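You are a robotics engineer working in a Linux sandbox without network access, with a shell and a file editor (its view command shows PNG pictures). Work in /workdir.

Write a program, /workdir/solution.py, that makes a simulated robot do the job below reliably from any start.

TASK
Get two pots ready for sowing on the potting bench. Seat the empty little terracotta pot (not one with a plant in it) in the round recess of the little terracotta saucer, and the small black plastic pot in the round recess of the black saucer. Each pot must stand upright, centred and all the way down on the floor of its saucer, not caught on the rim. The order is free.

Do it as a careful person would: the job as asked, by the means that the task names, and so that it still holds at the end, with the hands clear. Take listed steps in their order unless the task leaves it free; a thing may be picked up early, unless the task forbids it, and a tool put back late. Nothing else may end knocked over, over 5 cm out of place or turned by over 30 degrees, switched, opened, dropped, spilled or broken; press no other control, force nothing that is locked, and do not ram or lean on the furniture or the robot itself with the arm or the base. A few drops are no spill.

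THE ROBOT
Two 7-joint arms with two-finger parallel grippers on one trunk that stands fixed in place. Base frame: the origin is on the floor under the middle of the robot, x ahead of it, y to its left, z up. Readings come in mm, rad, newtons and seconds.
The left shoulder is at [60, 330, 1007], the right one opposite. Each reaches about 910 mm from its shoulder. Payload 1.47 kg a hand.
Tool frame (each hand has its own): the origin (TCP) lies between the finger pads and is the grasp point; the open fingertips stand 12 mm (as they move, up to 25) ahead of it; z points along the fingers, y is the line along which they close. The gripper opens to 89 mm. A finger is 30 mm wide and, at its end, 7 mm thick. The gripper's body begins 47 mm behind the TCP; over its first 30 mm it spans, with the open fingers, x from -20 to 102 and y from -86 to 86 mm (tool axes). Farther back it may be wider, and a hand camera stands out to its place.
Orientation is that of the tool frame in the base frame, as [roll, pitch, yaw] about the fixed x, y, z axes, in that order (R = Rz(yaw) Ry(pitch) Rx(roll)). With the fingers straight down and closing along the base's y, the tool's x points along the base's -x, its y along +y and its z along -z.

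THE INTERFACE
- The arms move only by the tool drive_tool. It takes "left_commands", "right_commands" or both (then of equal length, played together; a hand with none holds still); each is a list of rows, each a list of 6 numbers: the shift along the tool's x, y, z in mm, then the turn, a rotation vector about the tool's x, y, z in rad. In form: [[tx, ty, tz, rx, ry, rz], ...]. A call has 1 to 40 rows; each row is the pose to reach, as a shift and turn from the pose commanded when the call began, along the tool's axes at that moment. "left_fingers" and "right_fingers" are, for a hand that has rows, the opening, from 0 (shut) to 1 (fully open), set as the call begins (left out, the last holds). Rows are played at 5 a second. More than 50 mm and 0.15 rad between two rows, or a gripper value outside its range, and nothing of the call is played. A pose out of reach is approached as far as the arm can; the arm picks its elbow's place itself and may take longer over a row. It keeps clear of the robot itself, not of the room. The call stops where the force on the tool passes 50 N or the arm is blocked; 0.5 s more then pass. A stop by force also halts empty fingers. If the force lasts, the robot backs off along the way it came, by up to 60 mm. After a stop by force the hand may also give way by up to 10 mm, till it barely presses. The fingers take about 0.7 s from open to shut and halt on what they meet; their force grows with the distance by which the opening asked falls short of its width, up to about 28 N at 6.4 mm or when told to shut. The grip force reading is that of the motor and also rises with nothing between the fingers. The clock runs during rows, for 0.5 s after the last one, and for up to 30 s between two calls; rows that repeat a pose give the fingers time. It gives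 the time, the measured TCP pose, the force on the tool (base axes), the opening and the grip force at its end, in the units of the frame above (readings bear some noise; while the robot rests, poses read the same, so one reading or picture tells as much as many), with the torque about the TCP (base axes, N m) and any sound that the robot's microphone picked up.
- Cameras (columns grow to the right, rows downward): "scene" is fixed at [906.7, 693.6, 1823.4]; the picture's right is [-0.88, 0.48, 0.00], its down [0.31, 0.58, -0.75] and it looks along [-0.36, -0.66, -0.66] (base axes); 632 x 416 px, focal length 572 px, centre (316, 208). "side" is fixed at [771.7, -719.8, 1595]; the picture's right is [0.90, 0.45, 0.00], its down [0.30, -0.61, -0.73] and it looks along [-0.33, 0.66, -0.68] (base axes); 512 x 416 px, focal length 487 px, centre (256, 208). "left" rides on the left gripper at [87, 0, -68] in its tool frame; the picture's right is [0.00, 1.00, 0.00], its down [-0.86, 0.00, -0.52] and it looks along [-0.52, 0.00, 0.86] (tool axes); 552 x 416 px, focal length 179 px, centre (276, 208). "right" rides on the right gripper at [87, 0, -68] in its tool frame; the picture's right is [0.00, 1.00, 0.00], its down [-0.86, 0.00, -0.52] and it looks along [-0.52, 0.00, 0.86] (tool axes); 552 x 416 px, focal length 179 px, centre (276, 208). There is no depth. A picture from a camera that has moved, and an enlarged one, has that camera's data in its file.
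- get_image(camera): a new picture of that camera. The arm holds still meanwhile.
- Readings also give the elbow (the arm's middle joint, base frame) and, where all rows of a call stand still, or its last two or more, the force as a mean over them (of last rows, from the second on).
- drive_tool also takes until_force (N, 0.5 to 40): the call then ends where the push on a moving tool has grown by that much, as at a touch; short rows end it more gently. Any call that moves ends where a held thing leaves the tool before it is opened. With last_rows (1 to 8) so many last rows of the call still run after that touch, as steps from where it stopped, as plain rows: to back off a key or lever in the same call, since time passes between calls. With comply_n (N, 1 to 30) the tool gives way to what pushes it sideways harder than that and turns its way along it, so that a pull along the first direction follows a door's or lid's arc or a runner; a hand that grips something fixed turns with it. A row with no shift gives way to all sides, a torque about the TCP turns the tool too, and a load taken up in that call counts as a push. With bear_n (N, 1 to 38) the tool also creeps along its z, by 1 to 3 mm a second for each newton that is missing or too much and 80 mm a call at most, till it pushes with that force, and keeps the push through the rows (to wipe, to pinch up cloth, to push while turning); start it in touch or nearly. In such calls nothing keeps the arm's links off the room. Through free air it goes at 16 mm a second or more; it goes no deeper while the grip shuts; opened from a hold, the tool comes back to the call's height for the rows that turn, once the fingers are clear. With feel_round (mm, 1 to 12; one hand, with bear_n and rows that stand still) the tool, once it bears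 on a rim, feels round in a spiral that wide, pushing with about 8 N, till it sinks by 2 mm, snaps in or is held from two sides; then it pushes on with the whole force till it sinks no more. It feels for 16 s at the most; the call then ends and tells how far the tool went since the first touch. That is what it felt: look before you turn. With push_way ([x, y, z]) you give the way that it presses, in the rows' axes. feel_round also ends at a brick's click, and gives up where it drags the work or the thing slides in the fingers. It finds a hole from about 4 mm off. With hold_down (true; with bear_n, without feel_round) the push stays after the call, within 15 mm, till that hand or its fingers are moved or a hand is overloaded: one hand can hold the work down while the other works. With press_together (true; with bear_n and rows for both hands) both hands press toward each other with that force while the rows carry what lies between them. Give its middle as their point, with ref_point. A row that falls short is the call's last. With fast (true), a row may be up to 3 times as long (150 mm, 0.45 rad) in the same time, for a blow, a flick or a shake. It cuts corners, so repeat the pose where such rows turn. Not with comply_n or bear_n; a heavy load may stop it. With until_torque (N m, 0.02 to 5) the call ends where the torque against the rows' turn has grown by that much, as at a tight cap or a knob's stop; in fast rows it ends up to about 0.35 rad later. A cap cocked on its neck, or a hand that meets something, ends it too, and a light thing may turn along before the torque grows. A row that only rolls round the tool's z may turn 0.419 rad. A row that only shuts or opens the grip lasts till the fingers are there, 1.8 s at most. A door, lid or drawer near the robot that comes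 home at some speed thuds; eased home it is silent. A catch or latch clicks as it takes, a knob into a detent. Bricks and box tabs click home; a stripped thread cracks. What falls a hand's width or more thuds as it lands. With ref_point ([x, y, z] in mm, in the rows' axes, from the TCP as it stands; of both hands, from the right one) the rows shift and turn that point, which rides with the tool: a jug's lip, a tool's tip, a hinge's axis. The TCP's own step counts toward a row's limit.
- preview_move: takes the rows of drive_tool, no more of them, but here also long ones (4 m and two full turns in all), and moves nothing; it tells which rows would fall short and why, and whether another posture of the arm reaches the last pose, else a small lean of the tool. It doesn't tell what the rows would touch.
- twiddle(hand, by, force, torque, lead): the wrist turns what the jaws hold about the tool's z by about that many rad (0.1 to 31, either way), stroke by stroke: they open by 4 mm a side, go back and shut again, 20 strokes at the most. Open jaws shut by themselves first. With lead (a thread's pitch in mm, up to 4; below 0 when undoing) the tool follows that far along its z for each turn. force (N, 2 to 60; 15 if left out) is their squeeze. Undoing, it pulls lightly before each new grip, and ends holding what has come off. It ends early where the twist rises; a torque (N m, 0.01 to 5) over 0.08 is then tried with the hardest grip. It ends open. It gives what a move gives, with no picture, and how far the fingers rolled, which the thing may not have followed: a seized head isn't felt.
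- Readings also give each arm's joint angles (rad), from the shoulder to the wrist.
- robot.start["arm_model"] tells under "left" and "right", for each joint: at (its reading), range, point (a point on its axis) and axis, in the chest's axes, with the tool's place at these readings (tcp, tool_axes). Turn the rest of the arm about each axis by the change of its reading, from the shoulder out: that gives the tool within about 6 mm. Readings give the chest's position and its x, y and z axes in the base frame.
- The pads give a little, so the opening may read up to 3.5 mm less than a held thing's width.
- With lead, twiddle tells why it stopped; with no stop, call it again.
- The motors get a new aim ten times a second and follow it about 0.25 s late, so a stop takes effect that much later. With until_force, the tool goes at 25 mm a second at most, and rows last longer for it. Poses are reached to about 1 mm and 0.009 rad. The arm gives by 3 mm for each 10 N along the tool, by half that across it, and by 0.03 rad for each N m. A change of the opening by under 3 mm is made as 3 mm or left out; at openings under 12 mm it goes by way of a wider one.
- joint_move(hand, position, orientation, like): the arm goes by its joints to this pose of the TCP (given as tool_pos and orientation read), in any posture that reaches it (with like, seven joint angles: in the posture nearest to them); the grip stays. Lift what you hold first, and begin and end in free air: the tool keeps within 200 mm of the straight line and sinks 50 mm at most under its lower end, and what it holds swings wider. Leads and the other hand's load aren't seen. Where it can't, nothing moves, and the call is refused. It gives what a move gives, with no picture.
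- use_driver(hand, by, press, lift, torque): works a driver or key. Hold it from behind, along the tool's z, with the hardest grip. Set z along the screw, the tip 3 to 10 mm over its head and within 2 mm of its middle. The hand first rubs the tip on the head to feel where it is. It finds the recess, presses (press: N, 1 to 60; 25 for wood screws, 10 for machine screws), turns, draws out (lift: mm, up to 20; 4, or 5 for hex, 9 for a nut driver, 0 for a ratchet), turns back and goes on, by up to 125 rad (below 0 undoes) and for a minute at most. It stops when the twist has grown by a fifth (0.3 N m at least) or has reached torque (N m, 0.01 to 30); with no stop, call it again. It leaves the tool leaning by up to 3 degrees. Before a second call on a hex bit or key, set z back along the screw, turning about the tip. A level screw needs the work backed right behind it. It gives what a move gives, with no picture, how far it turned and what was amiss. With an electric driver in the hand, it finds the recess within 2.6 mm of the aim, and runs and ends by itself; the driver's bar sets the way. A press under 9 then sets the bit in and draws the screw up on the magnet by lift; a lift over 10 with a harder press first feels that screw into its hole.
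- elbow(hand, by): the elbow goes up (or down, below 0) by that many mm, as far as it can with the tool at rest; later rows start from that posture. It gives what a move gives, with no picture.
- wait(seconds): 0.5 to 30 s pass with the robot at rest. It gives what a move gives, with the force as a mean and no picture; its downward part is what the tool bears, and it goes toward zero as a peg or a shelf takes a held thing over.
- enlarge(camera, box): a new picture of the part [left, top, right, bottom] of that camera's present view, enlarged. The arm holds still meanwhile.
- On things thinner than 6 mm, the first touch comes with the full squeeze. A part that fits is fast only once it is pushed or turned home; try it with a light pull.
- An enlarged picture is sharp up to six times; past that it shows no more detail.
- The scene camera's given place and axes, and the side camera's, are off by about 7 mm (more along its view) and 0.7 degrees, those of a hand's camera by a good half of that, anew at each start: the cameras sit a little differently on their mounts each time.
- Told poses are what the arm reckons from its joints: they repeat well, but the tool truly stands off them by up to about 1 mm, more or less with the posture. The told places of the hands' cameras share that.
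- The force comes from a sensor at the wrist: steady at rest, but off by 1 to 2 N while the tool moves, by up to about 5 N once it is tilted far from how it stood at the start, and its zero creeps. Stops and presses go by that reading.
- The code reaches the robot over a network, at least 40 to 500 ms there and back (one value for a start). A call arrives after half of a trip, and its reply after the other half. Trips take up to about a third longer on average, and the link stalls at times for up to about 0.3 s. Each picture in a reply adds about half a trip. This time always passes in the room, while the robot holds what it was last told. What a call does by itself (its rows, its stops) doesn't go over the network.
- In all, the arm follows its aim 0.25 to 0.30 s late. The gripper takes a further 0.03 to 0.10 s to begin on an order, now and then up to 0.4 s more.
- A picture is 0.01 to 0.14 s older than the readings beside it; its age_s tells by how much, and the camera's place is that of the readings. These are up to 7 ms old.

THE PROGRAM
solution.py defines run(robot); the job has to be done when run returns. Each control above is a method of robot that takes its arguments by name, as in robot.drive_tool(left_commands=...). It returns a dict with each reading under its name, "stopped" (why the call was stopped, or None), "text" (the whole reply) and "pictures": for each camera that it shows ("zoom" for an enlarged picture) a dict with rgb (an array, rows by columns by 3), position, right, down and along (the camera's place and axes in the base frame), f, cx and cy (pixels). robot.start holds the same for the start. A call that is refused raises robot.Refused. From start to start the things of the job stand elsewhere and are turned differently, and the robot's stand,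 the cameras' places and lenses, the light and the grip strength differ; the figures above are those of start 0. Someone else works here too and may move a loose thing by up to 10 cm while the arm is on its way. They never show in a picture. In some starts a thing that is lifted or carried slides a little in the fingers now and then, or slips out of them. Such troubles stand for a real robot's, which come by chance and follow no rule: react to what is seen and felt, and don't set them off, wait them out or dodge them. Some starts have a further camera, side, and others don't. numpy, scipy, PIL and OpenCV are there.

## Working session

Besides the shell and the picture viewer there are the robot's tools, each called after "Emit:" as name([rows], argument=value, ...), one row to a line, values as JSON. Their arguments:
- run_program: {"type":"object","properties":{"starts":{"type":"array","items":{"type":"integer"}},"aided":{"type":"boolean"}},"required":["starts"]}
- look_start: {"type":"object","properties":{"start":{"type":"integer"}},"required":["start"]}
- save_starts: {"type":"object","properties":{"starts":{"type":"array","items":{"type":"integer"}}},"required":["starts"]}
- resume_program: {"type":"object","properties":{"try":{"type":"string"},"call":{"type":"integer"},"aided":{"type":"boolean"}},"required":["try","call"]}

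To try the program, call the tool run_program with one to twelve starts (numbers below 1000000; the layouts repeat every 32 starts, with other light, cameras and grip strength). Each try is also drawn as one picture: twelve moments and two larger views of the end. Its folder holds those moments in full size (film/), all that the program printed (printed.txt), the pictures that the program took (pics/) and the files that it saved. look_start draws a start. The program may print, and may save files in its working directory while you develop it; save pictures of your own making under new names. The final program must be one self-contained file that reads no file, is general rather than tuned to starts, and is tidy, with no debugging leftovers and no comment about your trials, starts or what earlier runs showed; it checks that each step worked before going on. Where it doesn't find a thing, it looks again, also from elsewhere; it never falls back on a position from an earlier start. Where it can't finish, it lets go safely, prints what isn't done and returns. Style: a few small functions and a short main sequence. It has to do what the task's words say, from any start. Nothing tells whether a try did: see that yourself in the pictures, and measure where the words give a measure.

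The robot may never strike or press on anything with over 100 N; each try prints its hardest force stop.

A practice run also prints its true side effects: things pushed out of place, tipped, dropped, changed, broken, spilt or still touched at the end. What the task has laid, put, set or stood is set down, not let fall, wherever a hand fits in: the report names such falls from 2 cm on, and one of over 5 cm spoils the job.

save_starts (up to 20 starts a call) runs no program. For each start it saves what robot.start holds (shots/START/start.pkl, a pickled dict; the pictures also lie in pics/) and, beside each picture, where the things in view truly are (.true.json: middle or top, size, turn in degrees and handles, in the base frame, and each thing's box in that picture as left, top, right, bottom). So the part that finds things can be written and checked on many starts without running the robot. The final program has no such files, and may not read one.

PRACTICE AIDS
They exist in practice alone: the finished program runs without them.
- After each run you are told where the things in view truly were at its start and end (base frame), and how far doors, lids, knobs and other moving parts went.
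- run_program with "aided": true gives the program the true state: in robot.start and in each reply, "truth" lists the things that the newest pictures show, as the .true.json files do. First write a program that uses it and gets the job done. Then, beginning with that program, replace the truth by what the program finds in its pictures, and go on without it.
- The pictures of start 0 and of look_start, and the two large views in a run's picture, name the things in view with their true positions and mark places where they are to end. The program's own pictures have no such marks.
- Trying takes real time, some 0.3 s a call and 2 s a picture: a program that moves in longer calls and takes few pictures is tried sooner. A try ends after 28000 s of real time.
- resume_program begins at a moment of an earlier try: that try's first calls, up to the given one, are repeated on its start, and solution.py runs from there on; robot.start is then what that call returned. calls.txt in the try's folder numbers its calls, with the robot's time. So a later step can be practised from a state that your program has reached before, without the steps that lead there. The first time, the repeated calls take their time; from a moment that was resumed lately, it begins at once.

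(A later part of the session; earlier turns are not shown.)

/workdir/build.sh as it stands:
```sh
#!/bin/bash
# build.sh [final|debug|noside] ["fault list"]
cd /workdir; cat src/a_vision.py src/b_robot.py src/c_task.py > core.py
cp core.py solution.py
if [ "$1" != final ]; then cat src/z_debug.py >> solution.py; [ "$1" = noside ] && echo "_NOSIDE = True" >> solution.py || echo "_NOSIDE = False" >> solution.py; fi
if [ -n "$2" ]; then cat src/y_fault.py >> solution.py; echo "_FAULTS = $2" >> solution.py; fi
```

```bash
cd /workdir && cat src/a_vision.py; cat src/z_debug.py
```

```text
"""Seat the empty clay pot and the black plastic pot in their saucers.

Things are found by matching their outlines in the pictures. A pot is pinched by its wall, carried
low over the bench, measured in the hand against its saucer and lowered until it touches.
Lengths are in mm, angles in rad, and poses are 4 x 4 matrices in the base frame.
"""
from contextlib import suppress
from dataclasses import dataclass
from itertools import chain, product

import cv2
import numpy as np
from numpy.linalg import inv, norm
from scipy import ndimage, sparse
from scipy.sparse.csgraph import dijkstra
from scipy.spatial.transform import Rotation

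BENCH = 880.0               # height of the bench top
WORKSPACE = ((130, -900), (1050, 900))
CARRY = 36.0                # a carried pot's foot above the bench: just over the saucers' rims
CRUISE = BENCH + 260        # an empty hand travels this high where its reach allows
HOVER = 70.0                # how far back from a pinch the hand stops to look
NEAR = 40.0                 # this far above a pinch the fingertips just clear the rim
AJAR = 44.0                 # opening with which the fingers straddle a pot's wall
CENTRED = 2.5               # a seated pot is this near to its saucer's middle
UNSURE = 0.4                # the match that is granted to what a view cannot show
CONFIRMED = 0.65            # the share of a thing's outline that edges must confirm to find it,
FOLLOWED = 0.5              # and to keep track of it
ASKEW = 0.006               # how far a camera's aim may be off
STANDING = (10, 0.4, 0.003)  # how unsure a guessed pose is: level mm, height mm, tilt rad
LOOSE = (8, 8, 0.15)
ROUNDS = 10                 # how often the job is taken up again,
SEARCHES = 3                # and how often a missing thing is searched for
UP = np.array([0.0, 0.0, 1.0])


class Setback(Exception):
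    """A step did not work out; the job is taken up again from a fresh look."""


# ---------------------------------------------------------------- geometry

def frame(position=(0, 0, 0), turn=(0, 0, 0)):
    pose = np.eye(4)
    pose[:3, :3] = Rotation.from_rotvec(turn).as_matrix()
    pose[:3, 3] = position
    return pose


def apply(pose, points):
    return points @ pose[:3, :3].T + pose[:3, 3]


def turn_of(pose):
    return Rotation.from_matrix(pose[:3, :3]).as_rotvec()


def tilt_of(pose):
    return np.arccos(np.clip(pose[2, 2], -1, 1))


def standing(pose, height=0.0):
    """Upright at the pose's place, this high above the bench."""
    return frame([*pose[:2, 3], BENCH + height])


def apart(a, b):
    """Level distance between two poses."""
    return norm(a[:2, 3] - b[:2, 3])


def ramp(value, zero, one):
    return np.clip((value - zero) / (one - zero), 0, 1)


def lathe(*profile):
    """Points of a convex round body, from (radius, height) pairs."""
    angle = np.linspace(0, 2 * np.pi, 96, endpoint=False)
    return np.concatenate([np.c_[r * np.cos(angle), r * np.sin(angle), np.full(96, z)] for r, z in profile])


def slab(*levels):
    """Corners of a convex block, from its (x range, y range, z) sections."""
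    return np.array([(x, y, z) for xs, ys, z in levels for x in xs for y in ys], float)


@dataclass(eq=False)
class Shape:
    name: str
    colour: str
    parts: list             # convex point sets; the origin is the middle of the foot
    mouth: tuple = None     # radius and height of the rim's inner edge
    bottom: tuple = None    # radius and height of the floor that shows through the mouth
    wall: tuple = None      # pots: radius and height of the pinch, and the slope of the wall
    floor: float = 0.0      # saucers: height of the floor of the recess

    def at(self, pose):
        return [apply(pose, part) for part in self.parts]

    @property
    def height(self):
        return max(part[:, 2].max() for part in self.parts)


CLAY_POT = Shape("clay pot", "clay", [lathe((31.8, 0), (33.8, 2), (49, 78)),
                                      lathe((50.3, 75.2), (52.2, 79.2), (55, 97.3), (52.2, 101))],
                 mouth=(49.3, 100.5), wall=(51.0, 94.0, 0.17))
BLACK_POT = Shape("black pot", "black", [lathe((36.5, 0), (37.5, 1.7), (49, 88)),
                                         lathe((50.7, 83), (52, 94.5), (51.3, 96))],
                  mouth=(50.6, 96.0), bottom=(35.6, 2.0), wall=(49.5, 89.0, 0.13))
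CLAY_SAUCER = Shape("clay saucer", "clay", [lathe((43, 0), (52, 12)), lathe((57.8, 12.6), (58.3, 19), (57.5, 20))],
                    floor=6.0)
BLACK_SAUCER = Shape("black saucer", "black", [lathe((52.7, 0), (56.8, 19.2), (56, 20))], floor=4.0)
JOBS = {CLAY_POT: CLAY_SAUCER, BLACK_POT: BLACK_SAUCER}
THINGS = (CLAY_POT, BLACK_POT, CLAY_SAUCER, BLACK_SAUCER)

OPEN = 88.8
FINGERTIPS = Shape("fingertips", "black", [slab(((-15, 15), (s * 44.4, s * 51.4), 10.5),
                                                ((-15, 15), (s * 44.4, s * 54.0), -21.5)) for s in (-1, 1)])
HAND_POINTS = np.r_[slab(((-15, 15), (-35, 35), 22), ((-15, 15), (-62, 62), -22), ((-20, 40, 102), (-75, 0, 75), -47))]


def hand_parts(opening):
    """Generous blocks round the fingers, their links and the gripper's body, in the tool frame."""
    half, tip = opening / 2, 27 - 13 * (opening / OPEN) ** 2
    parts = [slab(((-20, 30), (-86, 86), -47), ((-20, 30), (-86, 86), -60))]
    for s in (-1, 1):
        parts.append(slab(((-17, 17), (s * (half - 2), s * (half + 10)), tip),
                          ((-17, 17), (s * (half - 2), s * (half + 18)), tip - 45)))
        parts.append(slab(((-19, 19), (s * (half - 2), s * (half + 32)), tip - 38),
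                          ((-19, 19), (0, s * (half + 45)), -60)))
    return parts


# ---------------------------------------------------------------- seeing

def sample(image, pixels, outside=0.0):
    return ndimage.map_coordinates(image, [pixels[..., 1], pixels[..., 0]], order=1, cval=outside, output=float)


def wood_colour(rgb):
    """The bench's colour in a picture: the median of its brighter, mildly warm pixels."""
    pixels = rgb[::4, ::4].reshape(-1, 3)
    r, g, b = pixels.T
    warm = pixels[(r >= g) & (g > 1.04 * b) & (g > 0.72 * r) & (b > 0.6 * g)]
    warm = warm if len(warm) > 50 else pixels
    r, g, b = np.median(warm[warm[:, 1] >= np.percentile(warm[:, 1], 60)], axis=0)
    return np.array([max(r, 1.1 * g), g, b])    # red is the first to clip in a bright picture


class View:
    """A picture with its camera, and how much each pixel looks like clay, black plastic, leaf or bench.
    The parts in hand are the robot's own."""

    def __init__(self, picture, shift=0.0, hand=()):
        self.eye = picture["position"] + shift
        self.axes = np.array([picture["right"], picture["down"], picture["along"]])
        self.f, self.centre = picture["f"], np.array([picture["cx"], picture["cy"]]) - 0.5
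        rgb = ndimage.gaussian_filter(picture["rgb"].astype(np.float32), (0.6, 0.6, 0)) + 10
        r, g, b = self.colours = np.moveaxis(rgb / wood_colour(rgb), 2, 0)
        red, yellow, light = np.log(r / g), np.log(g / b), self.colours.max(axis=0)
        self.like = {"clay": ramp(red, 0.06, 0.15) * ramp(red, 0.8, 0.6) * ramp(yellow, -0.08, 0.0),
                     "black": ramp(light, 0.6, 0.48) * ramp(abs(red + 0.08), 0.25, 0.17)}
        self.tone = {"clay": self.like["clay"] * ramp(red, -0.15, 0.55),    # graded, so that shadows count less
                     "black": self.like["black"] * ramp(light, 0.6, 0.3)}
        self.hand = self.cover(hand, 3)
        self.bare = (g > 0.68) & (abs(red + 0.02) < 0.12) & (abs(yellow) < 0.12) & ~self.hand
        self.leafy = (red < -0.22) & (yellow > 0.08)

    def project(self, points):
        local = (points - self.eye) @ self.axes.T
        return self.centre + self.f * local[..., :2] / np.maximum(local[..., 2:], 5.0)

    def hull(self, part):
        return part[cv2.convexHull(self.project(part).astype(np.float32), returnPoints=False)[:, 0]]

    def cover(self, parts, margin=0):
        """Mask of the pixels that these convex parts take up."""
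        mask = np.zeros(self.colours.shape[1:], np.uint8)
        for part in parts:
            cv2.fillConvexPoly(mask, np.round(self.project(self.hull(part))).astype(np.int32), 1)
        return cv2.dilate(mask, np.ones((2 * margin + 1,) * 2, np.uint8)) > 0

    def shows_plant(self, pot, pose):
        mouth = self.cover([apply(pose, lathe(pot.mouth))])
        return (self.leafy & mouth).sum() > 0.06 * mouth.sum()

    def outline(self, parts, count=120):
        """Points on the outline of the parts' union, and its outward normals in the picture."""
        found = []
        for part in parts:
            ring = self.hull(part)
            ring = np.r_[ring, ring[:1]]
            side = np.diff(self.project(ring), axis=0)
            run = np.r_[0, np.cumsum(norm(side, axis=1))]
            at = (np.arange(count) + 0.5) / count * run[-1]
            points = np.stack([np.interp(at, run, ring[:, k]) for k in range(3)], axis=1)
            normal = side[np.searchsorted(run, at) - 1] @ [[0, -1], [1, 0]]
            free = sample(self.cover([p for p in parts if p is not part]), self.project(points)) < 0.5
            found.append(np.c_[points, normal / norm(normal, axis=1, keepdims=True)][free])
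        return np.hsplit(np.concatenate(found), [3])

    def edges(self, shape, pose, hidden, span):
        """For the visible points of a thing's outline, mouth and bottom: how far out the real edge lies
        (NaN where none is within span mm), the way of that offset in space, the point, and the mm in a pixel."""
        traces = [(*self.outline(shape.at(pose)), hidden, 0)]
        if shape.mouth:
            mouth = apply(pose, lathe(shape.mouth))
            traces.append((*self.outline([mouth]), self.hand, 1))
            if shape.bottom:
                walled = self.hand | ndimage.maximum_filter(~self.cover([mouth]), 7)
                traces.append((*self.outline([apply(pose, lathe(shape.bottom))], 60), walled, -1))
        return map(np.concatenate, zip(*(self.trace(*trace, self.tone[shape.colour], span) for trace in traces)))

    def trace(self, points, normal, hidden, lighter, tone, span):
        """Search across a line for its edge: where the tone ends or, inside a thing, where it gets
        lighter (1) or darker (-1) outward."""
        shown = sample(hidden, self.project(points), 1.0) == 0
        points, normal = points[shown], normal[shown]
        slope = np.stack([((self.project(points + e) - self.project(points - e)) * normal).sum(1) / 2
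                          for e in np.eye(3)], axis=1)
        scale = norm(slope, axis=1)
        window = np.maximum(span * scale, 2.0)[:, None]
        steps = np.arange(-window.max(initial=2) - 4, window.max(initial=2) + 4, 0.5)
        line = self.project(points)[:, None] + steps[:, None] * normal[:, None]
        colours = np.array([sample(channel, line, np.nan) for channel in self.colours])
        rise = np.nan_to_num(2 * ndimage.gaussian_filter1d(colours, 1.5, order=1))
        inside, outside = (sample(tone, line + k * normal[:, None]) for k in (-2.5, 2.5))
        if lighter:
            change, fitting = np.maximum(lighter * rise.sum(axis=0), 0) / 3 ** 0.5, np.maximum(inside, outside)
        else:
            change, fitting = norm(rise, axis=0), np.maximum(inside - outside, 0) + 0.1 * inside
        peak = (change >= np.roll(change, 1, axis=1)) & (change > np.roll(change, -1, axis=1)) & (change > 0.015)
        peak &= sample(hidden, line, 1.0) == 0
        merit = peak * np.sqrt(change) * fitting * ramp(abs(steps) / window, 1.0, 0.4)
        rows, best = np.arange(len(points)), merit[:, 1:-1].argmax(axis=1) + 1
        a, b, c = (change[rows, best + k] for k in (-1, 0, 1))
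        offset = steps[best] + 0.25 * (c - a) / np.maximum(2 * b - a - c, 1e-9)
        offset[merit[rows, best] < 0.02] = np.nan
        return offset / scale, slope / scale[:, None], points, 1 / scale


def fit(guesses, views, others=()):
    """Move guessed poses until the things' outlines lie on the edges in the views.

    guesses holds a pose and its slack for each shape. Outline behind or before the other parts is left
    out. Several views are first shifted onto the guesses, so that they agree. Returns for each shape its
    pose and the best share of its outline that a view confirms: NaN where no view shows enough of it.
    """
    poses = {shape: pose for shape, (pose, _) in guesses.items()}
    pivots = {shape: apply(pose, UP * shape.height * 0.8) for shape, pose in poses.items()}
    slacks = {shape: np.repeat(slack, (2, 1, 3)) for shape, (_, slack) in guesses.items()}
    several, middle = len(views) > 1, next(iter(pivots.values()))
    slacks |= {view: np.full(3, ASKEW * norm(view.eye - middle) if several else 0.01) for view in views}
    slack = np.concatenate(list(slacks.values()))
    columns = dict(zip(slacks, np.split(np.arange(len(slack)), np.cumsum([len(s) for s in slacks.values()]))))
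    views_only = np.where(np.arange(len(slack)) < 6 * len(guesses), 1e-5, slack)
    stages = [(span, views_only) for span in (24, 16) if several] + [(span, slack) for span in (12, 8, 5, 3, 2, 2)]
    change = np.zeros(len(slack))
    for span, give in stages:
        blocks = {}
        for view, shape in product(views, guesses):
            drift = frame(change[columns[view]])
            near = [*others, *(part for other in poses if other is not shape for part in other.at(poses[other]))]
            hidden = view.hand | view.cover([apply(drift, part) for part in near], 3)
            offset, way, points, grain = view.edges(shape, drift @ poses[shape], hidden, span)
            jacobian = np.zeros((len(offset), len(slack)))
            jacobian[:, columns[view]] = way
            jacobian[:, columns[shape]] = np.c_[way, np.cross(points - apply(drift, pivots[shape]), way)]
            target = np.nan_to_num(offset, nan=1e3) + jacobian @ change
            blocks[view, shape] = jacobian, target, np.hypot(0.4, 0.6 * grain)
        jacobian, target, noise = map(np.concatenate, zip(*blocks.values()))
        for width in (span, span / 2, span / 4, span / 8):
            misfit = (target - jacobian @ change) / np.maximum(noise, width)
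            weighted = jacobian.T * 0.25 / (noise * (1 + misfit ** 2)) ** 2
            change = np.linalg.solve(weighted @ jacobian + np.diag(give ** -2), weighted @ target)
        for shape, (guess, _) in guesses.items():
            shift, turn = np.split(change[columns[shape]], 2)
            poses[shape] = frame(pivots[shape] + shift, turn) @ frame(-pivots[shape]) @ guess
    shares = dict.fromkeys(guesses, np.nan)
    for (_, shape), (jacobian, target, noise) in blocks.items():
        if len(target) >= 30:
            shares[shape] = np.fmax(shares[shape], np.mean(abs(target - jacobian @ change) < 2 * noise))
    return {shape: (poses[shape], shares[shape]) for shape in guesses}


def matches(shape, spots, view, others):
    """How well the shape, standing on each spot, fills its outline in the view: 1 is a match, 0 is none,
    and what the view cannot show counts as UNSURE."""
    body = np.concatenate([part[::6] for part in shape.parts])
    like, hidden = view.like[shape.colour], view.hand | view.cover(others)
    middle = view.project(spots + body.mean(axis=0))
    score = UNSURE * sample(hidden, middle, 1.0)
    likely = sample(ndimage.uniform_filter(like * ~view.hand, 15), middle) > 0.25
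    angle = np.linspace(0, 2 * np.pi, 20, endpoint=False)
    for batch in np.array_split(np.flatnonzero(likely), likely.sum() // 2000 + 1):
        pixels = view.project(spots[batch, None] + body)
        corner = np.take_along_axis(pixels, (pixels @ [np.cos(angle), np.sin(angle)]).argmax(1)[..., None], 1)
        edge = np.concatenate([corner, (corner + np.roll(corner, 1, axis=1)) / 2], axis=1)
        ray = edge - edge.mean(axis=1, keepdims=True)
        inner, outer = edge - 0.12 * ray, edge + 0.12 * ray
        agree = sample(like, inner) * (1 - sample(like, outer)) * (0.7 + 0.3 * sample(view.bare, outer + 0.08 * ray))
        score[batch] = np.where(sample(hidden, outer, 1.0) + sample(hidden, edge, 1.0) > 0, UNSURE, agree).mean(1)
    return score


def bench_edge(views):
    """The bench's near edge, as its inward normal and its distance from the robot's middle:
    the straight line along which the views show bright, bare wood against something darker."""
    angle, offset, along = np.mgrid[-1.6:1.6:0.02, 150:800:6, -700:700:25]
    inward = np.stack([np.cos(angle), np.sin(angle), 0 * angle], axis=-1)
    line = offset[..., None] * inward + along[..., None] * np.cross(UP, inward) + BENCH * UP
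    score = np.zeros(angle.shape)
    for view in views:
        inner, outer = view.project(line + 10 * inward), view.project(line - 10 * inward)
        top, beyond = sample(view.colours[1], inner), sample(view.colours[1], outer, np.inf)
        score += sample(view.bare, inner) * ramp(top, 0.7, 0.9) * ramp(top - beyond, 0.03, 0.2)
    best = np.unravel_index(score.sum(axis=2).argmax(), score.shape[:2])
    return inward[best][0], offset[best][0]


# ================= DEBUG
import pickle as _pk, traceback as _tb, time as _time
np.set_printoptions(precision=1, suppress=True, linewidth=200)
_NAMES = {'little clay pot': 'clay pot', 'small plastic plant pot': 'black pot', 'little clay saucer': 'clay saucer', 'black saucer': 'black saucer'}
import builtins as _bi
_OUT = open('dbg.txt', 'w')
def print(*a):
    _bi.print(*a, file=_OUT, flush=True)
    if not str(a[0]).startswith(('[', '   #')): _bi.print(*a)
_TR = {}; _LOG = []; _NOW = [0]
def _note(r):
    for t in r.get('truth') or []:
        if 'top' in t and t['name'] in ('clay saucer', 'black saucer'): _TR[t['name']] = (np.array(t['top'][:2] + [890.]), 0)
        elif t['name'] in _NAMES and 'centre' in t: _TR[_NAMES[t['name']]] = (np.array(t['centre']), t.get('tilt'))
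    _NOW[0] = r.get('time', _NOW[0])
class _Rob:
    def __init__(s, r):
        s.r = r; s.start = dict(r.start); s.Refused = r.Refused; s.n = 0; _note(r.start); _LOG.append(('start', {}, r.start))
        if _NOSIDE: s.start['pictures'] = {k: v for k, v in r.start['pictures'].items() if k != 'side'}
    def __getattr__(s, name):
        def f(**k):
            r = getattr(s.r, name)(**k); s.n += 1; _note(r); _LOG.append((name, k, r))
            if name == 'drive_tool':
                h = 'left' if 'left_commands' in k else 'right'
                if r['stopped'] or 'sound' in r['text'] or k.get(h + '_fingers') == 0:
                    print(f"   #{s.n} {r['time']} {h} n{len(k[h+'_commands'])} {r[h+'_tool_pos']} F{r[h+'_force']} op{r[h+'_opening']} {(r['stopped'] or '')[:110]}", [l for l in r['text'].split('\n') if not l.startswith(('left', 'right', 'chest', 'time', 'stopped'))] or '')
            return r
        return f
def _err(shape, pose):
    if pose is None: return 'None'
    mid = apply(pose, UP * shape.height / 2); t = _TR.get(shape.name)
    return f"{pose[:3,3]} tilt {np.degrees(tilt_of(pose)):.1f}" + (f" ERR {mid - t[0]} truetilt {t[1]}" if t else '')
_SH = [0]
def _wrap(name, show):
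    g = globals(); f = g[name]
    def w(*a, **k):
        r = f(*a, **k); m = show(r, *a, **k)
        if m: print(f"[{len(_LOG)-1}] {name}", m)
        return r
    g[name] = w
_f2 = lambda d: {getattr(k, 'name', k): round(float(v), 2) for k, v in d.items()}
_wrap('sight', lambda r, *a, **k: _SH.append(round(float(r[1]), 2)))
_wrap('locate', lambda r, c, s, near: f"{s.name} near {near[:2,3].astype(int)} -> {_err(s, c.where[s]) if r else None} {_SH[-len(c.views):]}")
_wrap('measure', lambda r, c, sl, v: ' | '.join(f"{s.name} {_err(s, c.where[s])} {r[s]:.2f}" for s in sl))
_wrap('inspect', lambda r, c, arm, *a: f"{r} rim in tool {apply(arm.held, UP*arm.pot.height)}")
_wrap('make_plan', lambda r, c, s: f"{s.name} {r.arm.side} direct {r.halfway is None} cost {r.cost:.1f} posture {np.array(r.arm.posture(r.pick))} pitch {np.degrees(np.arcsin(r.grip[1,2])):.0f}")
_wrap('is_seated', lambda r, c, s, v, t: f"{s.name} {r} off {c.where[s][:3,3]-seat_of(c,s)[:3,3]}")
_MC = []; _vi = View.__init__; _me = measure
def _vinit(s, picture, shift=0.0, hand=()):
    _vi(s, picture, shift, hand); s.args = (picture, np.array(shift) + 0, list(hand), 1 if picture['f'] < 300 else 6)
View.__init__ = _vinit
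def measure(c, sl, v):
    _MC.append(dict(n=len(_LOG) - 1, slacks={s.name: x for s, x in sl.items()}, where={s.name: p.copy() for s, p in c.where.items()}, views=[x.args for x in v], truth=dict(_TR)))
    return _me(c, sl, v)
_run = run
def run(robot):
    try: _run(_Rob(robot))
    except Exception: print(_tb.format_exc()); raise
    finally: _pk.dump(_LOG, open('log.pkl', 'wb')); _pk.dump(_MC, open('mc.pkl', 'wb'))
```

```bash
cd /workdir && cat t_depth.py; cat pr.sh; ls; ls tries 2>/dev/null | tail -30
```

```text
import pickle,glob,numpy as np,sys
from scipy.spatial.transform import Rotation
R=[]
for f in sorted(glob.glob('runs/0[01][0-9]_*/log.pkl')):
    run=f.split('/')[1]
    if run<sys.argv[1] or run[:3] in('012','013'): continue
    L=pickle.load(open(f,'rb')); D=[(i,k,r) for i,(n,k,r) in enumerate(L) if n=='drive_tool']
    for j,(i,k,r) in enumerate(D):
        h='left' if 'left_commands' in k else 'right'
        if k.get(h+'_fingers')==0: pin=r
        if k.get('until_force')==3:
            b=D[j-1][2]; z=r[h+'_tool_pos'][2]
            M=Rotation.from_euler('xyz',r[h+'_orientation']).as_matrix()
            black=pin[h+'_opening']<11
            R.append((black,z-(884 if black else 886),pin[h+'_tool_pos'][2]-880,pin[h+'_opening'],b[h+'_opening'],r[h+'_opening'],np.degrees(np.arcsin(abs(M[2,0]))),pin[h+'_force'][2],run))
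for black in (True,False):
    S=sorted(x for x in R if x[0]==black); print('black' if black else 'clay',len(S))
    A=np.array([x[1:8] for x in S])
    for lo in range(76,104,2):
        m=(A[:,0]>=lo)&(A[:,0]<lo+2)
        if m.any(): print(' ',lo,m.sum(),'before',np.percentile(A[m,3],[0,50,100]).round(1),'after',np.percentile(A[m,4],[0,50,100]).round(1),'pitch',np.percentile(A[m,5],[0,50,100]).round(),'pinch z',np.percentile(A[m,1],[0,50,100]).round(1),'Fz',A[m,6].max())
#!/bin/bash
# compact log
grep -v " locate \| inspect " runs/$1/dbg.txt | sed 's/: the force on the tool changed.*//; s/truetilt/tt/g; s/  */ /g' | cut -c1-190 | sed -n "${2:-1,200}p"
build.sh
cl.py
col.py
core.py
core_bak.py
data.py
dbg.txt
ds.py
ev.py
ev2.py
ev3.py
mc
mc.py
mont.py
old
ov.py
pics
pr.sh
rep.py
replay.py
runs
shape1.py
shots
show.py
solution.py
src
src_bak2
st.py
start0
summ.py
t1.py
t419.py
t_bare.py
t_depth.py
t_edge.py
t_fing.py
t_floor.py
t_fp.py
t_leaf.py
t_like.py
t_mc.py
t_mc2.py
t_mount.py
t_plan.py
t_raw.py
t_reach.py
t_route.py
t_search.py
t_track.py
v
vis0.py
zs.py
zs2.py
zs3.py
```

```bash
cd /workdir && ./pr.sh 015_start162 | cut -c1-230 | head -90
```

```text
[0] make_plan clay pot right direct True cost 0.6 posture [493. -1.4] pitch 0
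[5] is_seated clay pot False off [-58.9 426.2 -6.3]
[7] measure clay pot [552.8 40. 879.2] tilt 0.2 ERR [-0.4 -1.1 -0.3] tt 0 0.99
[9] measure clay pot [552.9 40. 879.2] tilt 0.3 ERR [-0.4 -1.1 -0.4] tt 0 0.97
 #11 26.0 right n4 [508.8, 15.0, 973.3] F[0.3, 0.6, 0.7] op12.0 
[14] measure clay pot [547.9 36.9 913.7] tilt 1.8 ERR [-0.7 -1.4 -1.8] tt 2 1.00
[17] measure clay pot [ 610.6 -386.7 915.8] tilt 0.2 ERR [-2.2 -0.8 -0.7] tt 0 0.99 | clay saucer [ 610.7 -396.3 880. ] tilt 0.0 ERR [-2.3 -0.3 -0. ] tt 0 0.99
[20] measure clay pot [ 611.5 -396.7 916.1] tilt 0.2 ERR [-2.7 -0.7 -0.4] tt 0 0.98 | clay saucer [ 610.7 -396.8 879.9] tilt 0.0 ERR [-2.3 -0.8 -0.1] tt 0 1.00
[23] measure clay pot [ 610. -396.8 894.6] tilt 0.1 ERR [-2. -0.9 -0.9] tt 0 0.99 | clay saucer [ 610.6 -396.8 879.9] tilt 0.0 ERR [-2.4 -0.8 -0.1] tt 0 0.99
 #25 41.7 right n15 [565.1, -382.2, 979.3] F[0.2, 0.0, -2.2] op12.0 stopped in row 9 (right hand)
[29] measure clay pot [ 610.9 -396.7 885.8] tilt 0.0 ERR [-2.1 -0.7 0.3] tt 0 1.00 | clay saucer [ 610.6 -397. 880.1] tilt 0.0 ERR [-2.4 -1. 0.1] tt 0 1.00
[29] is_seated clay pot True off [ 0.2 0.3 -0.2]
[29] make_plan black pot right direct True cost 1.7 posture [580.3 -1.7] pitch 0
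[32] is_seated black pot False off [ -6.8 190.1 -3.8]
[34] measure black pot [698.7 -33.6 880.6] tilt 0.5 ERR [ 0.2 -0.6 0.6] tt 0 0.92
[36] measure black pot [698.4 -33.5 880.5] tilt 0.6 ERR [-0.2 -0.6 0.5] tt 0 0.96
 #38 59.0 right n4 [653.4, -56.6, 970.9] F[-0.2, 0.8, 2.5] op9.2 
[41] measure black pot [696.6 -34.3 912.8] tilt 1.5 ERR [ 0.5 -0.5 -0.2] tt 1 0.97
[44] measure black pot [ 708.7 -223.2 914.3] tilt 1.9 ERR [ 2.3 -0.9 -1.7] tt 1 0.93 | black saucer [ 706. -224. 880.] tilt 0.0 ERR [-0. -1. -0.] tt 0 1.00
[47] measure black pot [ 705.9 -223.5 892.8] tilt 0.1 ERR [ 2. -0.6 -1.2] tt 1 0.92 | black saucer [ 705.9 -223.9 879.9] tilt 0.0 ERR [-0.1 -0.9 -0.1] tt 0 1.00
 #49 70.9 right n15 [656.3, -235.0, 976.9] F[0.2, -0.1, 1.7] op5.2 stopped in row 9 (right hand): the force on the tool passed its limit at 50 N (the readings are from after the ['stops so f
[53] measure black pot [ 699.2 -224.3 884. ] tilt 0.1 ERR [ 0.1 -0.3 -0. ] tt 0 0.90 | black saucer [ 706. -224. 880.] tilt 0.0 ERR [ 0. -1. 0.] tt 0 1.00
[53] is_seated black pot False off [-6.9 -0.3 -0. ]
[53] make_plan black pot right direct True cost -0.0 posture [530.8 -1.7] pitch 0
[57] measure black pot [ 699.4 -224. 883.9] tilt 0.0 ERR [ 0.4 0.1 -0.1] tt 0 0.93 | black saucer [ 706.1 -224. 880.1] tilt 0.0 ERR [ 0.1 -1. 0.1] tt 0 1.00
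[57] is_seated black pot False off [-6.7 -0. -0.1]
[59] measure black pot [ 699.9 -224.1 884.6] tilt 0.5 ERR [ 0.5 -0.1 0.6] tt 0 0.89
[61] measure black pot [ 699.3 -224.3 884.5] tilt 0.5 ERR [-0.1 -0.3 0.5] tt 0 0.90
 #63 86.4 right n4 [650.4, -237.0, 973.0] F[-0.1, -0.1, -0.2] op10.4 ['stops so far: 1, the hardest at 50 N']
[66] measure black pot [ 694.8 -223.5 913.4] tilt 1.5 ERR [-3. 0.1 1.4] tt 1 0.95
[69] measure black pot [ 711.4 -224.7 913.8] tilt 1.4 ERR [ 2.2 -0.7 -1.2] tt 0 0.94 | black saucer [ 706.1 -224. 880. ] tilt 0.0 ERR [ 0.1 -1. -0. ] tt 0 1.00
[72] measure black pot [ 706.4 -223.8 893. ] tilt 0.3 ERR [ 2.1 -0.9 -2. ] tt 1 0.96 | black saucer [ 705.9 -223.9 880. ] tilt 0.0 ERR [-0.1 -0.9 -0. ] tt 0 1.00
 #74 96.7 right n15 [656.9, -236.5, 977.0] F[0.3, 0.2, 0.2] op5.2 stopped in row 9 (right hand): the force on the tool passed its limit at 50 N (the readings are from after the ['stops so fa
[78] measure black pot [ 697.8 -225.3 883.9] tilt 0.1 ERR [ 0.8 -0.3 -0.1] tt 0 0.91 | black saucer [ 706.3 -224. 880.1] tilt 0.0 ERR [ 0.3 -1. 0.1] tt 0 0.99
[78] is_seated black pot False off [-8.5 -1.3 -0.1]
[78] make_plan black pot right direct True cost -0.2 posture [529.3 -1.7] pitch 0
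[82] measure black pot [ 697.6 -225.2 883.9] tilt 0.1 ERR [ 0.6 -0.1 -0.1] tt 0 0.90 | black saucer [ 706. -224.1 880.1] tilt 0.0 ERR [ 0. -1.1 0.1] tt 0 0.99
[82] is_seated black pot False off [-8.4 -1. -0.1]
[84] measure black pot [ 698. -224.7 884.7] tilt 0.5 ERR [0.6 0.3 0.7] tt 0 0.90
[86] measure black pot [ 697.5 -224.9 884.4] tilt 0.5 ERR [0.1 0.1 0.4] tt 0 0.91
 #88 112.2 right n4 [649.6, -238.3, 972.6] F[0.0, 0.1, 0.0] op10.4 ['stops so far: 2, the hardest at 50 N']
[91] measure black pot [ 692.2 -224.6 914.8] tilt 2.7 ERR [-1.7 0.1 0.8] tt 3 0.93
[94] measure black pot [ 711.3 -225.2 913.7] tilt 1.6 ERR [ 2. -0.4 -1.4] tt 0 0.92 | black saucer [ 706.2 -223.7 879.9] tilt 0.0 ERR [ 0.2 -0.7 -0.1] tt 0 1.00
[97] measure black pot [ 707.2 -222.7 893.1] tilt 0.6 ERR [ 1.8 -0.1 -1.9] tt 1 0.93 | black saucer [ 706. -223.8 880. ] tilt 0.0 ERR [ 0. -0.8 -0. ] tt 0 1.00
 #99 122.9 right n15 [656.1, -237.2, 972.3] F[0.3, -0.1, 0.6] op10.4 stopped in row 11 (right hand)
[103] measure black pot [ 703.4 -223.9 883.9] tilt 0.0 ERR [ 0.4 -0.8 -0.1] tt 0 0.93 | black saucer [ 705.9 -224. 880.1] tilt 0.0 ERR [-0.1 -1. 0.1] tt 0 1.00
[103] is_seated black pot True off [-2.5 0.1 -0.1]
[111] measure clay pot [ 612.4 -394.8 886.1] tilt 0.0 ERR [-0.6 1.2 0.6] tt 0 0.93 | clay saucer [ 611.9 -395.7 879.9] tilt 0.0 ERR [-1.1 0.3 -0.1] tt 0 1.00
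[111] is_seated clay pot True off [0.5 0.9 0.1]
[112] measure black pot [ 703.1 -224.8 884. ] tilt 0.1 ERR [ 0.1 -1.7 0. ] tt 0 0.89 | black saucer [ 705.2 -225.1 879.9] tilt 0.0 ERR [-0.8 -2.1 -0.1] tt 0 0.99
[112] is_seated black pot True off [-2.2 0.4 0. ]
The clay pot is seated in the clay saucer.
The black pot is seated in the black saucer.
```

```bash
cd /workdir && python t_depth.py 009
```

```text
black 82
  84 2 before [ 9.2  9.8 10.4] after [ 9.2  9.8 10.4] pitch [ 1. 15. 30.] pinch z [87.4 88.2 89.1] Fz 0.6
  86 6 before [ 9.6 10.4 10.5] after [ 9.6 10.4 10.5] pitch [0. 0. 0.] pinch z [87.3 88.  88.6] Fz 0.6
  88 29 before [ 8.4 10.3 10.5] after [ 8.4 10.3 10.5] pitch [ 0.  1. 39.] pinch z [87.9 88.8 94. ] Fz 0.5
  90 19 before [ 8.4  9.2 10.3] after [ 8.4  9.2 10.3] pitch [ 0. 19. 50.] pinch z [88.3 89.1 95.1] Fz 3.1
  92 11 before [4.8 9.1 9.5] after [4.8 8.4 9.5] pitch [ 0. 20. 44.] pinch z [88.6 89.8 94.6] Fz 3.1
  94 11 before [5.3 9.1 9.9] after [5.3 9.1 9.9] pitch [ 1. 42. 50.] pinch z [88.5 93.8 95.2] Fz 1.1
  96 3 before [8.7 9.5 9.9] after [8.7 9.5 9.9] pitch [41. 42. 43.] pinch z [94.5 94.6 95.4] Fz 0.1
  100 1 before [5.2 5.2 5.2] after [5.2 5.2 5.2] pitch [0. 0. 0.] pinch z [88.7 88.7 88.7] Fz 0.2
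clay 63
  90 1 before [12. 12. 12.] after [12. 12. 12.] pitch [1. 1. 1.] pinch z [93.5 93.5 93.5] Fz 0.7
  92 20 before [11.2 11.6 14.4] after [11.2 11.6 14.4] pitch [ 0.  0. 49.] pinch z [92.3 93.7 94.2] Fz 2.0
  94 19 before [11.5 11.6 13.3] after [11.1 11.6 13.3] pitch [ 0.  1. 27.] pinch z [ 92.7  94.1 100.2] Fz 2.1
  96 4 before [11.7 12.2 12.8] after [11.7 12.2 12.8] pitch [ 1. 13. 25.] pinch z [93.2 93.8 94.4] Fz 1.1
  98 14 before [11.  12.  12.2] after [11.  12.  12.2] pitch [ 0.  1. 26.] pinch z [92.7 94.1 95.4] Fz 2.7
  100 2 before [11.1 11.1 11.2] after [11.1 11.1 11.2] pitch [0. 0. 0.] pinch z [93.2 93.6 93.9] Fz 0.7
```

```bash
cd /workdir && rm -rf src_bak3 && cp -r src src_bak3 && sed -i 's/wall=(49.5, 89.0, 0.13)/wall=(49.0, 85.5, 0.13)/; s/^NEAR = 40.0 /NEAR = 43.0 /' src/a_vision.py && grep -n "wall=(\|^NEAR" src/a_vision.py && ./build.sh debug && python -c "import solution"
```

```text
23:NEAR = 43.0                 # this far above a pinch the fingertips just clear the rim
107:                 mouth=(49.3, 100.5), wall=(51.0, 94.0, 0.17))
110:                  mouth=(50.6, 96.0), bottom=(35.6, 2.0), wall=(49.0, 85.5, 0.13))
```

Emit:
run_program(starts=[162,192,193,195,197,199,202,204,206,208,210,212], aided=true)

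```text
start 162: the program ran to its end; ended at 92 s after 76 calls; force stops 0; side effects: none; picture: runs/016_start162/film.png
truly, at the start (base frame, mm): little clay pot middle [553.0, 41.0, 930.0], turned 136.0 degrees; clay saucer top [613.0, -396.0, 886.0], turned -64.0 degrees; small plastic plant pot middle [698.0, -33.0, 928.0], turned -89.0 degrees; black saucer top [706.0, -223.0, 884.0], turned -31.0 degrees; white measuring bowl middle [600.0, 290.0, 906.0], turned 0.0 degrees; little clay saucer middle [613.0, -396.0, 890.0], turned -64.0 degrees
truly, at the end (base frame, mm): little clay pot middle [613.0, -396.0, 936.0], turned 101.0 degrees; clay saucer top [613.0, -396.0, 886.0], turned -63.0 degrees; small plastic plant pot middle [706.0, -224.0, 932.0], turned -103.0 degrees; black saucer top [706.0, -223.0, 884.0], turned -31.0 degrees; scrubbing brush middle [599.0, 503.0, 922.0], turned -70.0 degrees
truly, parts that move: left potting bench drawer slides from 0 (shut) to 385 (open) mm: 0 at the start, 0 to 0 on the way, 0 at the end; plant food pump slides from 0 (shut) to 13 (open) mm: -0 at the start, -0 to -0 on the way, -0 at the end
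The clay pot is seated in the clay saucer.
The black pot is seated in the black saucer.

start 192: the program ran to its end; ended at 91 s after 80 calls; force stops 0; side effects: none; picture: runs/016_start192/film.png
truly, at the start (base frame, mm): little clay pot middle [528.0, 93.0, 930.0], turned -63.0 degrees; clay saucer top [551.0, -387.0, 886.0], turned 177.0 degrees; small plastic plant pot middle [747.0, -242.0, 928.0], turned -85.0 degrees; black saucer top [652.0, -84.0, 884.0], turned 152.0 degrees; little clay saucer middle [551.0, -387.0, 890.0], turned 177.0 degrees; black saucer middle [652.0, -84.0, 890.0], turned 152.0 degrees; white measuring bowl middle [600.0, 340.0, 906.0], turned 0.0 degrees
truly, at the end (base frame, mm): little clay pot middle [552.0, -387.0, 936.0], turned -140.0 degrees; clay saucer top [551.0, -387.0, 886.0], turned 177.0 degrees; small plastic plant pot middle [654.0, -85.0, 932.0], turned -75.0 degrees; black saucer top [652.0, -84.0, 884.0], turned 152.0 degrees; scrubbing brush middle [599.0, 553.0, 922.0], turned -70.0 degrees; little clay saucer middle [551.0, -387.0, 890.0], turned 177.0 degrees
truly, parts that move: left potting bench drawer slides from 0 (shut) to 385 (open) mm: 0 at the start, 0 to 0 on the way, 0 at the end
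The clay pot is seated in the clay saucer.
The black pot is seated in the black saucer.

start 193: the program ran to its end; ended at 111 s after 76 calls; force stops 0; side effects: none; picture: runs/016_start193/film.png
truly, at the start (base frame, mm): little clay pot middle [327.0, 443.0, 930.0], turned -4.0 degrees; clay saucer top [716.0, 273.0, 886.0], turned 33.0 degrees; small plastic plant pot middle [669.0, 536.0, 928.0], turned 24.0 degrees; black saucer top [419.0, 306.0, 884.0], turned -42.0 degrees; black saucer middle [419.0, 306.0, 890.0], turned -42.0 degrees; yellow bowl of vinegar middle [381.0, 706.0, 910.0], turned 45.0 degrees
truly, at the end (base frame, mm): little clay pot middle [717.0, 273.0, 936.0], turned -137.0 degrees; clay saucer top [716.0, 273.0, 886.0], turned 33.0 degrees; small plastic plant pot middle [419.0, 306.0, 932.0], turned 99.0 degrees; black saucer top [419.0, 306.0, 884.0], turned -42.0 degrees; plant food pump middle [418.0, 842.0, 1114.0], slid to -0.0 (shut 0.0, open 13.0); yellow bowl of vinegar middle [381.0, 706.0, 910.0], turned 45.0 degrees; black saucer middle [419.0, 306.0, 890.0], turned -42.0 degrees; white measuring bowl middle [149.0, 700.0, 906.0], turned 45.0 degrees; funnel middle [579.0, 677.0, 942.0], turned -45.0 degrees; liquid plant food middle [430.0, 854.0, 985.0], turned 45.0 degrees
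truly, parts that move: left potting bench drawer slides from 0 (shut) to 385 (open) mm: 0 at the start, 0 to 0 on the way, 0 at the end; plant food pump slides from 0 (shut) to 13 (open) mm: -0 at the start, -0 to -0 on the way, -0 at the end; right potting bench drawer slides from 0 (shut) to 385 (open) mm: 0 at the start, 0 to 0 on the way, 0 at the end
The clay pot is seated in the clay saucer.
The black pot is seated in the black saucer.

start 195: the program ran to its end; ended at 111 s after 80 calls; force stops 0; side effects: none; picture: runs/016_start195/film.png
truly, at the start (base frame, mm): little clay pot middle [546.0, 69.0, 930.0], turned 114.0 degrees; clay saucer top [672.0, -314.0, 886.0], turned -26.0 degrees; small plastic plant pot middle [763.0, -45.0, 928.0], turned -72.0 degrees; black saucer top [574.0, -122.0, 884.0], turned 55.0 degrees; black saucer middle [574.0, -122.0, 890.0], turned 55.0 degrees; white measuring bowl middle [600.0, 340.0, 906.0], turned 0.0 degrees; little clay saucer middle [672.0, -314.0, 890.0], turned -26.0 degrees
truly, at the end (base frame, mm): little clay pot middle [673.0, -315.0, 936.0], turned 100.0 degrees; clay saucer top [672.0, -314.0, 886.0], turned -26.0 degrees; small plastic plant pot middle [574.0, -122.0, 932.0], turned -72.0 degrees; black saucer top [574.0, -122.0, 884.0], turned 55.0 degrees; scrubbing brush middle [599.0, 553.0, 922.0], turned -70.0 degrees
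truly, parts that move: left potting bench drawer slides from 0 (shut) to 385 (open) mm: 0 at the start, 0 to 0 on the way, 0 at the end; right potting bench drawer slides from 0 (shut) to 385 (open) mm: 0 at the start, 0 to 0 on the way, 0 at the end
The clay pot is seated in the clay saucer.
The black pot is seated in the black saucer.

start 197: the program ran to its end; ended at 107 s after 71 calls; force stops 0; side effects: none; picture: runs/016_start197/film.png
truly, at the start (base frame, mm): little clay pot middle [522.0, 177.0, 930.0], turned -116.0 degrees; clay saucer top [576.0, -350.0, 886.0], turned 67.0 degrees; small plastic plant pot middle [764.0, -106.0, 928.0], turned 31.0 degrees; black saucer top [526.0, -149.0, 884.0], turned -10.0 degrees; scrubbing brush middle [599.0, 553.0, 922.0], turned -70.0 degrees; black saucer middle [526.0, -149.0, 890.0], turned -10.0 degrees; white measuring bowl middle [600.0, 340.0, 906.0], turned 0.0 degrees; little clay saucer middle [576.0, -350.0, 890.0], turned 67.0 degrees
truly, at the end (base frame, mm): little clay pot middle [576.0, -349.0, 936.0], turned -161.0 degrees; small plastic plant pot middle [525.0, -148.0, 932.0], turned 31.0 degrees; black saucer top [526.0, -149.0, 884.0], turned -10.0 degrees; scrubbing brush middle [599.0, 553.0, 922.0], turned -70.0 degrees; little clay saucer middle [576.0, -350.0, 890.0], turned 67.0 degrees
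truly, parts that move: plant food pump slides from 0 (shut) to 13 (open) mm: -0 at the start, -0 to -0 on the way, -0 at the end; right potting bench drawer slides from 0 (shut) to 385 (open) mm: 0 at the start, 0 to 0 on the way, 0 at the end; left potting bench drawer slides from 0 (shut) to 385 (open) mm: 0 at the start, 0 to 0 on the way, 0 at the end
The clay pot is seated in the clay saucer.
The black pot is seated in the black saucer.

start 199: the program ran to its end; ended at 127 s after 103 calls; force stops 0; side effects: none; picture: runs/016_start199/film.png
truly, at the start (base frame, mm): little clay pot middle [719.0, 149.0, 930.0], turned 151.0 degrees; clay saucer top [744.0, -360.0, 886.0], turned -69.0 degrees; small plastic plant pot middle [665.0, -163.0, 928.0], turned -71.0 degrees; black saucer top [703.0, -22.0, 884.0], turned -176.0 degrees; scrubbing brush middle [599.0, 553.0, 922.0], turned -70.0 degrees; white measuring bowl middle [600.0, 340.0, 906.0], turned 0.0 degrees
truly, at the end (base frame, mm): little clay pot middle [744.0, -361.0, 936.0], turned 146.0 degrees; clay saucer top [744.0, -360.0, 886.0], turned -69.0 degrees; small plastic plant pot middle [703.0, -23.0, 932.0], turned -55.0 degrees; black saucer top [703.0, -22.0, 884.0], turned -176.0 degrees; scrubbing brush middle [599.0, 553.0, 922.0], turned -70.0 degrees
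truly, parts that move: left potting bench drawer slides from 0 (shut) to 385 (open) mm: 0 at the start, 0 to 0 on the way, 0 at the end; plant food pump slides from 0 (shut) to 13 (open) mm: -0 at the start, -0 to -0 on the way, -0 at the end; right potting bench drawer slides from 0 (shut) to 385 (open) mm: 0 at the start, 0 to 0 on the way, 0 at the end
The clay pot is seated in the clay saucer.
The black pot is seated in the black saucer.

start 202: the program ran to its end; ended at 116 s after 71 calls; force stops 0; side effects: none; picture: runs/016_start202/film.png
truly, at the start (base frame, mm): little clay pot middle [556.0, 147.0, 930.0], turned 110.0 degrees; clay saucer top [547.0, -339.0, 886.0], turned 127.0 degrees; small plastic plant pot middle [811.0, -247.0, 928.0], turned 83.0 degrees; black saucer top [561.0, -138.0, 884.0], turned 23.0 degrees; scrubbing brush middle [599.0, 553.0, 922.0], turned -70.0 degrees; white measuring bowl middle [600.0, 340.0, 906.0], turned 0.0 degrees; black saucer middle [561.0, -138.0, 890.0], turned 23.0 degrees; little clay saucer middle [547.0, -339.0, 890.0], turned 127.0 degrees
truly, at the end (base frame, mm): little clay pot middle [547.0, -338.0, 936.0], turned 66.0 degrees; clay saucer top [547.0, -339.0, 886.0], turned 127.0 degrees; small plastic plant pot middle [561.0, -138.0, 932.0], turned 119.0 degrees; black saucer top [561.0, -138.0, 884.0], turned 23.0 degrees; scrubbing brush middle [599.0, 553.0, 922.0], turned -70.0 degrees; little clay saucer middle [547.0, -339.0, 890.0], turned 127.0 degrees
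truly, parts that move: right potting bench drawer slides from 0 (shut) to 385 (open) mm: 0 at the start, 0 to 0 on the way, 0 at the end; plant food pump slides from 0 (shut) to 13 (open) mm: -0 at the start, -0 to -0 on the way, -0 at the end; left potting bench drawer slides from 0 (shut) to 385 (open) mm: 0 at the start, 0 to 0 on the way, 0 at the end
The clay pot is seated in the clay saucer.
The black pot is seated in the black saucer.

start 204: the program ran to its end; ended at 109 s after 97 calls; force stops 0; side effects: none; picture: runs/016_start204/film.png
truly, at the start (base frame, mm): little clay pot middle [766.0, -114.0, 930.0], turned -107.0 degrees; clay saucer top [550.0, -376.0, 886.0], turned -102.0 degrees; small plastic plant pot middle [786.0, -370.0, 928.0], turned -53.0 degrees; black saucer top [541.0, -211.0, 884.0], turned -118.0 degrees; little clay saucer middle [550.0, -376.0, 890.0], turned -102.0 degrees; black saucer middle [541.0, -211.0, 890.0], turned -118.0 degrees
truly, at the end (base frame, mm): little clay pot middle [550.0, -376.0, 936.0], turned -138.0 degrees; small plastic plant pot middle [541.0, -211.0, 932.0], turned -40.0 degrees; black saucer top [541.0, -211.0, 884.0], turned -118.0 degrees; scrubbing brush middle [599.0, 553.0, 922.0], turned -70.0 degrees; little clay saucer middle [550.0, -376.0, 890.0], turned -102.0 degrees
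truly, parts that move: plant food pump slides from 0 (shut) to 13 (open) mm: -0 at the start, -0 to -0 on the way, -0 at the end; right potting bench drawer slides from 0 (shut) to 385 (open) mm: 0 at the start, 0 to 0 on the way, 0 at the end; left potting bench drawer slides from 0 (shut) to 385 (open) mm: 0 at the start, 0 to 0 on the way, 0 at the end
The clay pot is seated in the clay saucer.
The black pot is seated in the black saucer.

start 206: the program ran to its end; ended at 117 s after 88 calls; force stops 0; side effects: none; picture: runs/016_start206/film.png
truly, at the start (base frame, mm): little clay pot middle [582.0, 132.0, 930.0], turned 94.0 degrees; clay saucer top [534.0, -442.0, 886.0], turned 96.0 degrees; small plastic plant pot middle [714.0, -113.0, 928.0], turned -142.0 degrees; black saucer top [544.0, -194.0, 884.0], turned -79.0 degrees; scrubbing brush middle [599.0, 503.0, 922.0], turned -70.0 degrees; black saucer middle [544.0, -194.0, 890.0], turned -79.0 degrees; white measuring bowl middle [600.0, 290.0, 906.0], turned 0.0 degrees; little clay saucer middle [534.0, -442.0, 890.0], turned 96.0 degrees
truly, at the end (base frame, mm): little clay pot middle [535.0, -441.0, 936.0], turned 75.0 degrees; clay saucer top [534.0, -442.0, 886.0], turned 96.0 degrees; small plastic plant pot middle [544.0, -193.0, 932.0], turned -112.0 degrees; black saucer top [544.0, -194.0, 884.0], turned -79.0 degrees; little clay saucer middle [534.0, -442.0, 890.0], turned 96.0 degrees; scrubbing brush middle [599.0, 503.0, 922.0], turned -70.0 degrees
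truly, parts that move: plant food pump slides from 0 (shut) to 13 (open) mm: -0 at the start, -0 to -0 on the way, -0 at the end; right potting bench drawer slides from 0 (shut) to 385 (open) mm: 0 at the start, 0 to 0 on the way, 0 at the end; left potting bench drawer slides from 0 (shut) to 385 (open) mm: 0 at the start, 0 to 0 on the way, 0 at the end
Looking again: the clay pot is not in front of the fingers
The clay pot is seated in the clay saucer.
The black pot is seated in the black saucer.

start 208: the program ran to its end; ended at 145 s after 94 calls; force stops 0; side effects: none; picture: runs/016_start208/film.png
truly, at the start (base frame, mm): little clay pot middle [518.0, 130.0, 930.0], turned -91.0 degrees; clay saucer top [711.0, -338.0, 886.0], turned -172.0 degrees; small plastic plant pot middle [712.0, 20.0, 928.0], turned 2.0 degrees; black saucer top [553.0, -67.0, 884.0], turned -67.0 degrees; black saucer middle [553.0, -67.0, 890.0], turned -67.0 degrees; white measuring bowl middle [600.0, 340.0, 906.0], turned 0.0 degrees
truly, at the end (base frame, mm): little clay pot middle [710.0, -338.0, 936.0], turned -135.0 degrees; clay saucer top [711.0, -338.0, 886.0], turned -172.0 degrees; small plastic plant pot middle [553.0, -66.0, 932.0], turned 0.0 degrees; black saucer top [553.0, -67.0, 884.0], turned -67.0 degrees; scrubbing brush middle [599.0, 553.0, 922.0], turned -70.0 degrees
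truly, parts that move: plant food pump slides from 0 (shut) to 13 (open) mm: -0 at the start, -0 to -0 on the way, -0 at the end; left potting bench drawer slides from 0 (shut) to 385 (open) mm: 0 at the start, 0 to 0 on the way, 0 at the end; right potting bench drawer slides from 0 (shut) to 385 (open) mm: 0 at the start, 0 to 0 on the way, 0 at the end
Looking again: the clay pot or its saucer is out of reach
The clay pot is seated in the clay saucer.
The black pot is seated in the black saucer.

start 210: the program ran to its end; ended at 114 s after 90 calls; force stops 0; side effects: none; picture: runs/016_start210/film.png
truly, at the start (base frame, mm): little clay pot middle [581.0, -78.0, 930.0], turned 176.0 degrees; clay saucer top [539.0, -417.0, 886.0], turned 138.0 degrees; small plastic plant pot middle [757.0, -248.0, 928.0], turned -89.0 degrees; black saucer top [736.0, -100.0, 884.0], turned 123.0 degrees; little clay saucer middle [539.0, -417.0, 890.0], turned 138.0 degrees; white measuring bowl middle [600.0, 290.0, 906.0], turned 0.0 degrees; black saucer middle [736.0, -100.0, 890.0], turned 123.0 degrees; yellow bowl of vinegar middle [800.0, 160.0, 910.0], turned 0.0 degrees
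truly, at the end (base frame, mm): little clay pot middle [539.0, -417.0, 936.0], turned 166.0 degrees; clay saucer top [539.0, -417.0, 886.0], turned 138.0 degrees; small plastic plant pot middle [736.0, -100.0, 932.0], turned -59.0 degrees; black saucer top [736.0, -100.0, 884.0], turned 123.0 degrees; little clay saucer middle [539.0, -417.0, 890.0], turned 138.0 degrees; scrubbing brush middle [599.0, 503.0, 922.0], turned -70.0 degrees
truly, parts that move: left potting bench drawer slides from 0 (shut) to 385 (open) mm: 0 at the start, 0 to 0 on the way, 0 at the end; plant food pump slides from 0 (shut) to 13 (open) mm: -0 at the start, -0 to -0 on the way, -0 at the end
Looking again: the clay pot is not in front of the fingers
The clay pot is seated in the clay saucer.
The black pot is seated in the black saucer.

start 212: the program ran to its end; ended at 81 s after 75 calls; force stops 0; side effects: none; picture: runs/016_start212/film.png
truly, at the start (base frame, mm): little clay pot middle [633.0, 30.0, 930.0], turned -159.0 degrees; clay saucer top [608.0, -413.0, 886.0], turned -153.0 degrees; small plastic plant pot middle [787.0, -365.0, 928.0], turned -94.0 degrees; black saucer top [658.0, -159.0, 884.0], turned -173.0 degrees; scrubbing brush middle [599.0, 503.0, 922.0], turned -70.0 degrees; white measuring bowl middle [600.0, 290.0, 906.0], turned 0.0 degrees; little clay saucer middle [608.0, -413.0, 890.0], turned -153.0 degrees; black saucer middle [658.0, -159.0, 890.0], turned -173.0 degrees; red cup of grit middle [790.0, 370.0, 935.0], turned 0.0 degrees
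truly, at the end (base frame, mm): little clay pot middle [608.0, -413.0, 936.0], turned 141.0 degrees; clay saucer top [608.0, -413.0, 886.0], turned -153.0 degrees; small plastic plant pot middle [658.0, -159.0, 932.0], turned -47.0 degrees; black saucer top [658.0, -159.0, 884.0], turned -173.0 degrees; scrubbing brush middle [599.0, 503.0, 922.0], turned -70.0 degrees; little clay saucer middle [608.0, -413.0, 890.0], turned -153.0 degrees
truly, parts that move: plant food pump slides from 0 (shut) to 13 (open) mm: -0 at the start, -0 to -0 on the way, -0 at the end; left potting bench drawer slides from 0 (shut) to 385 (open) mm: 0 at the start, 0 to 0 on the way, 0 at the end
The clay pot is seated in the clay saucer.
The black pot is seated in the black saucer.
```

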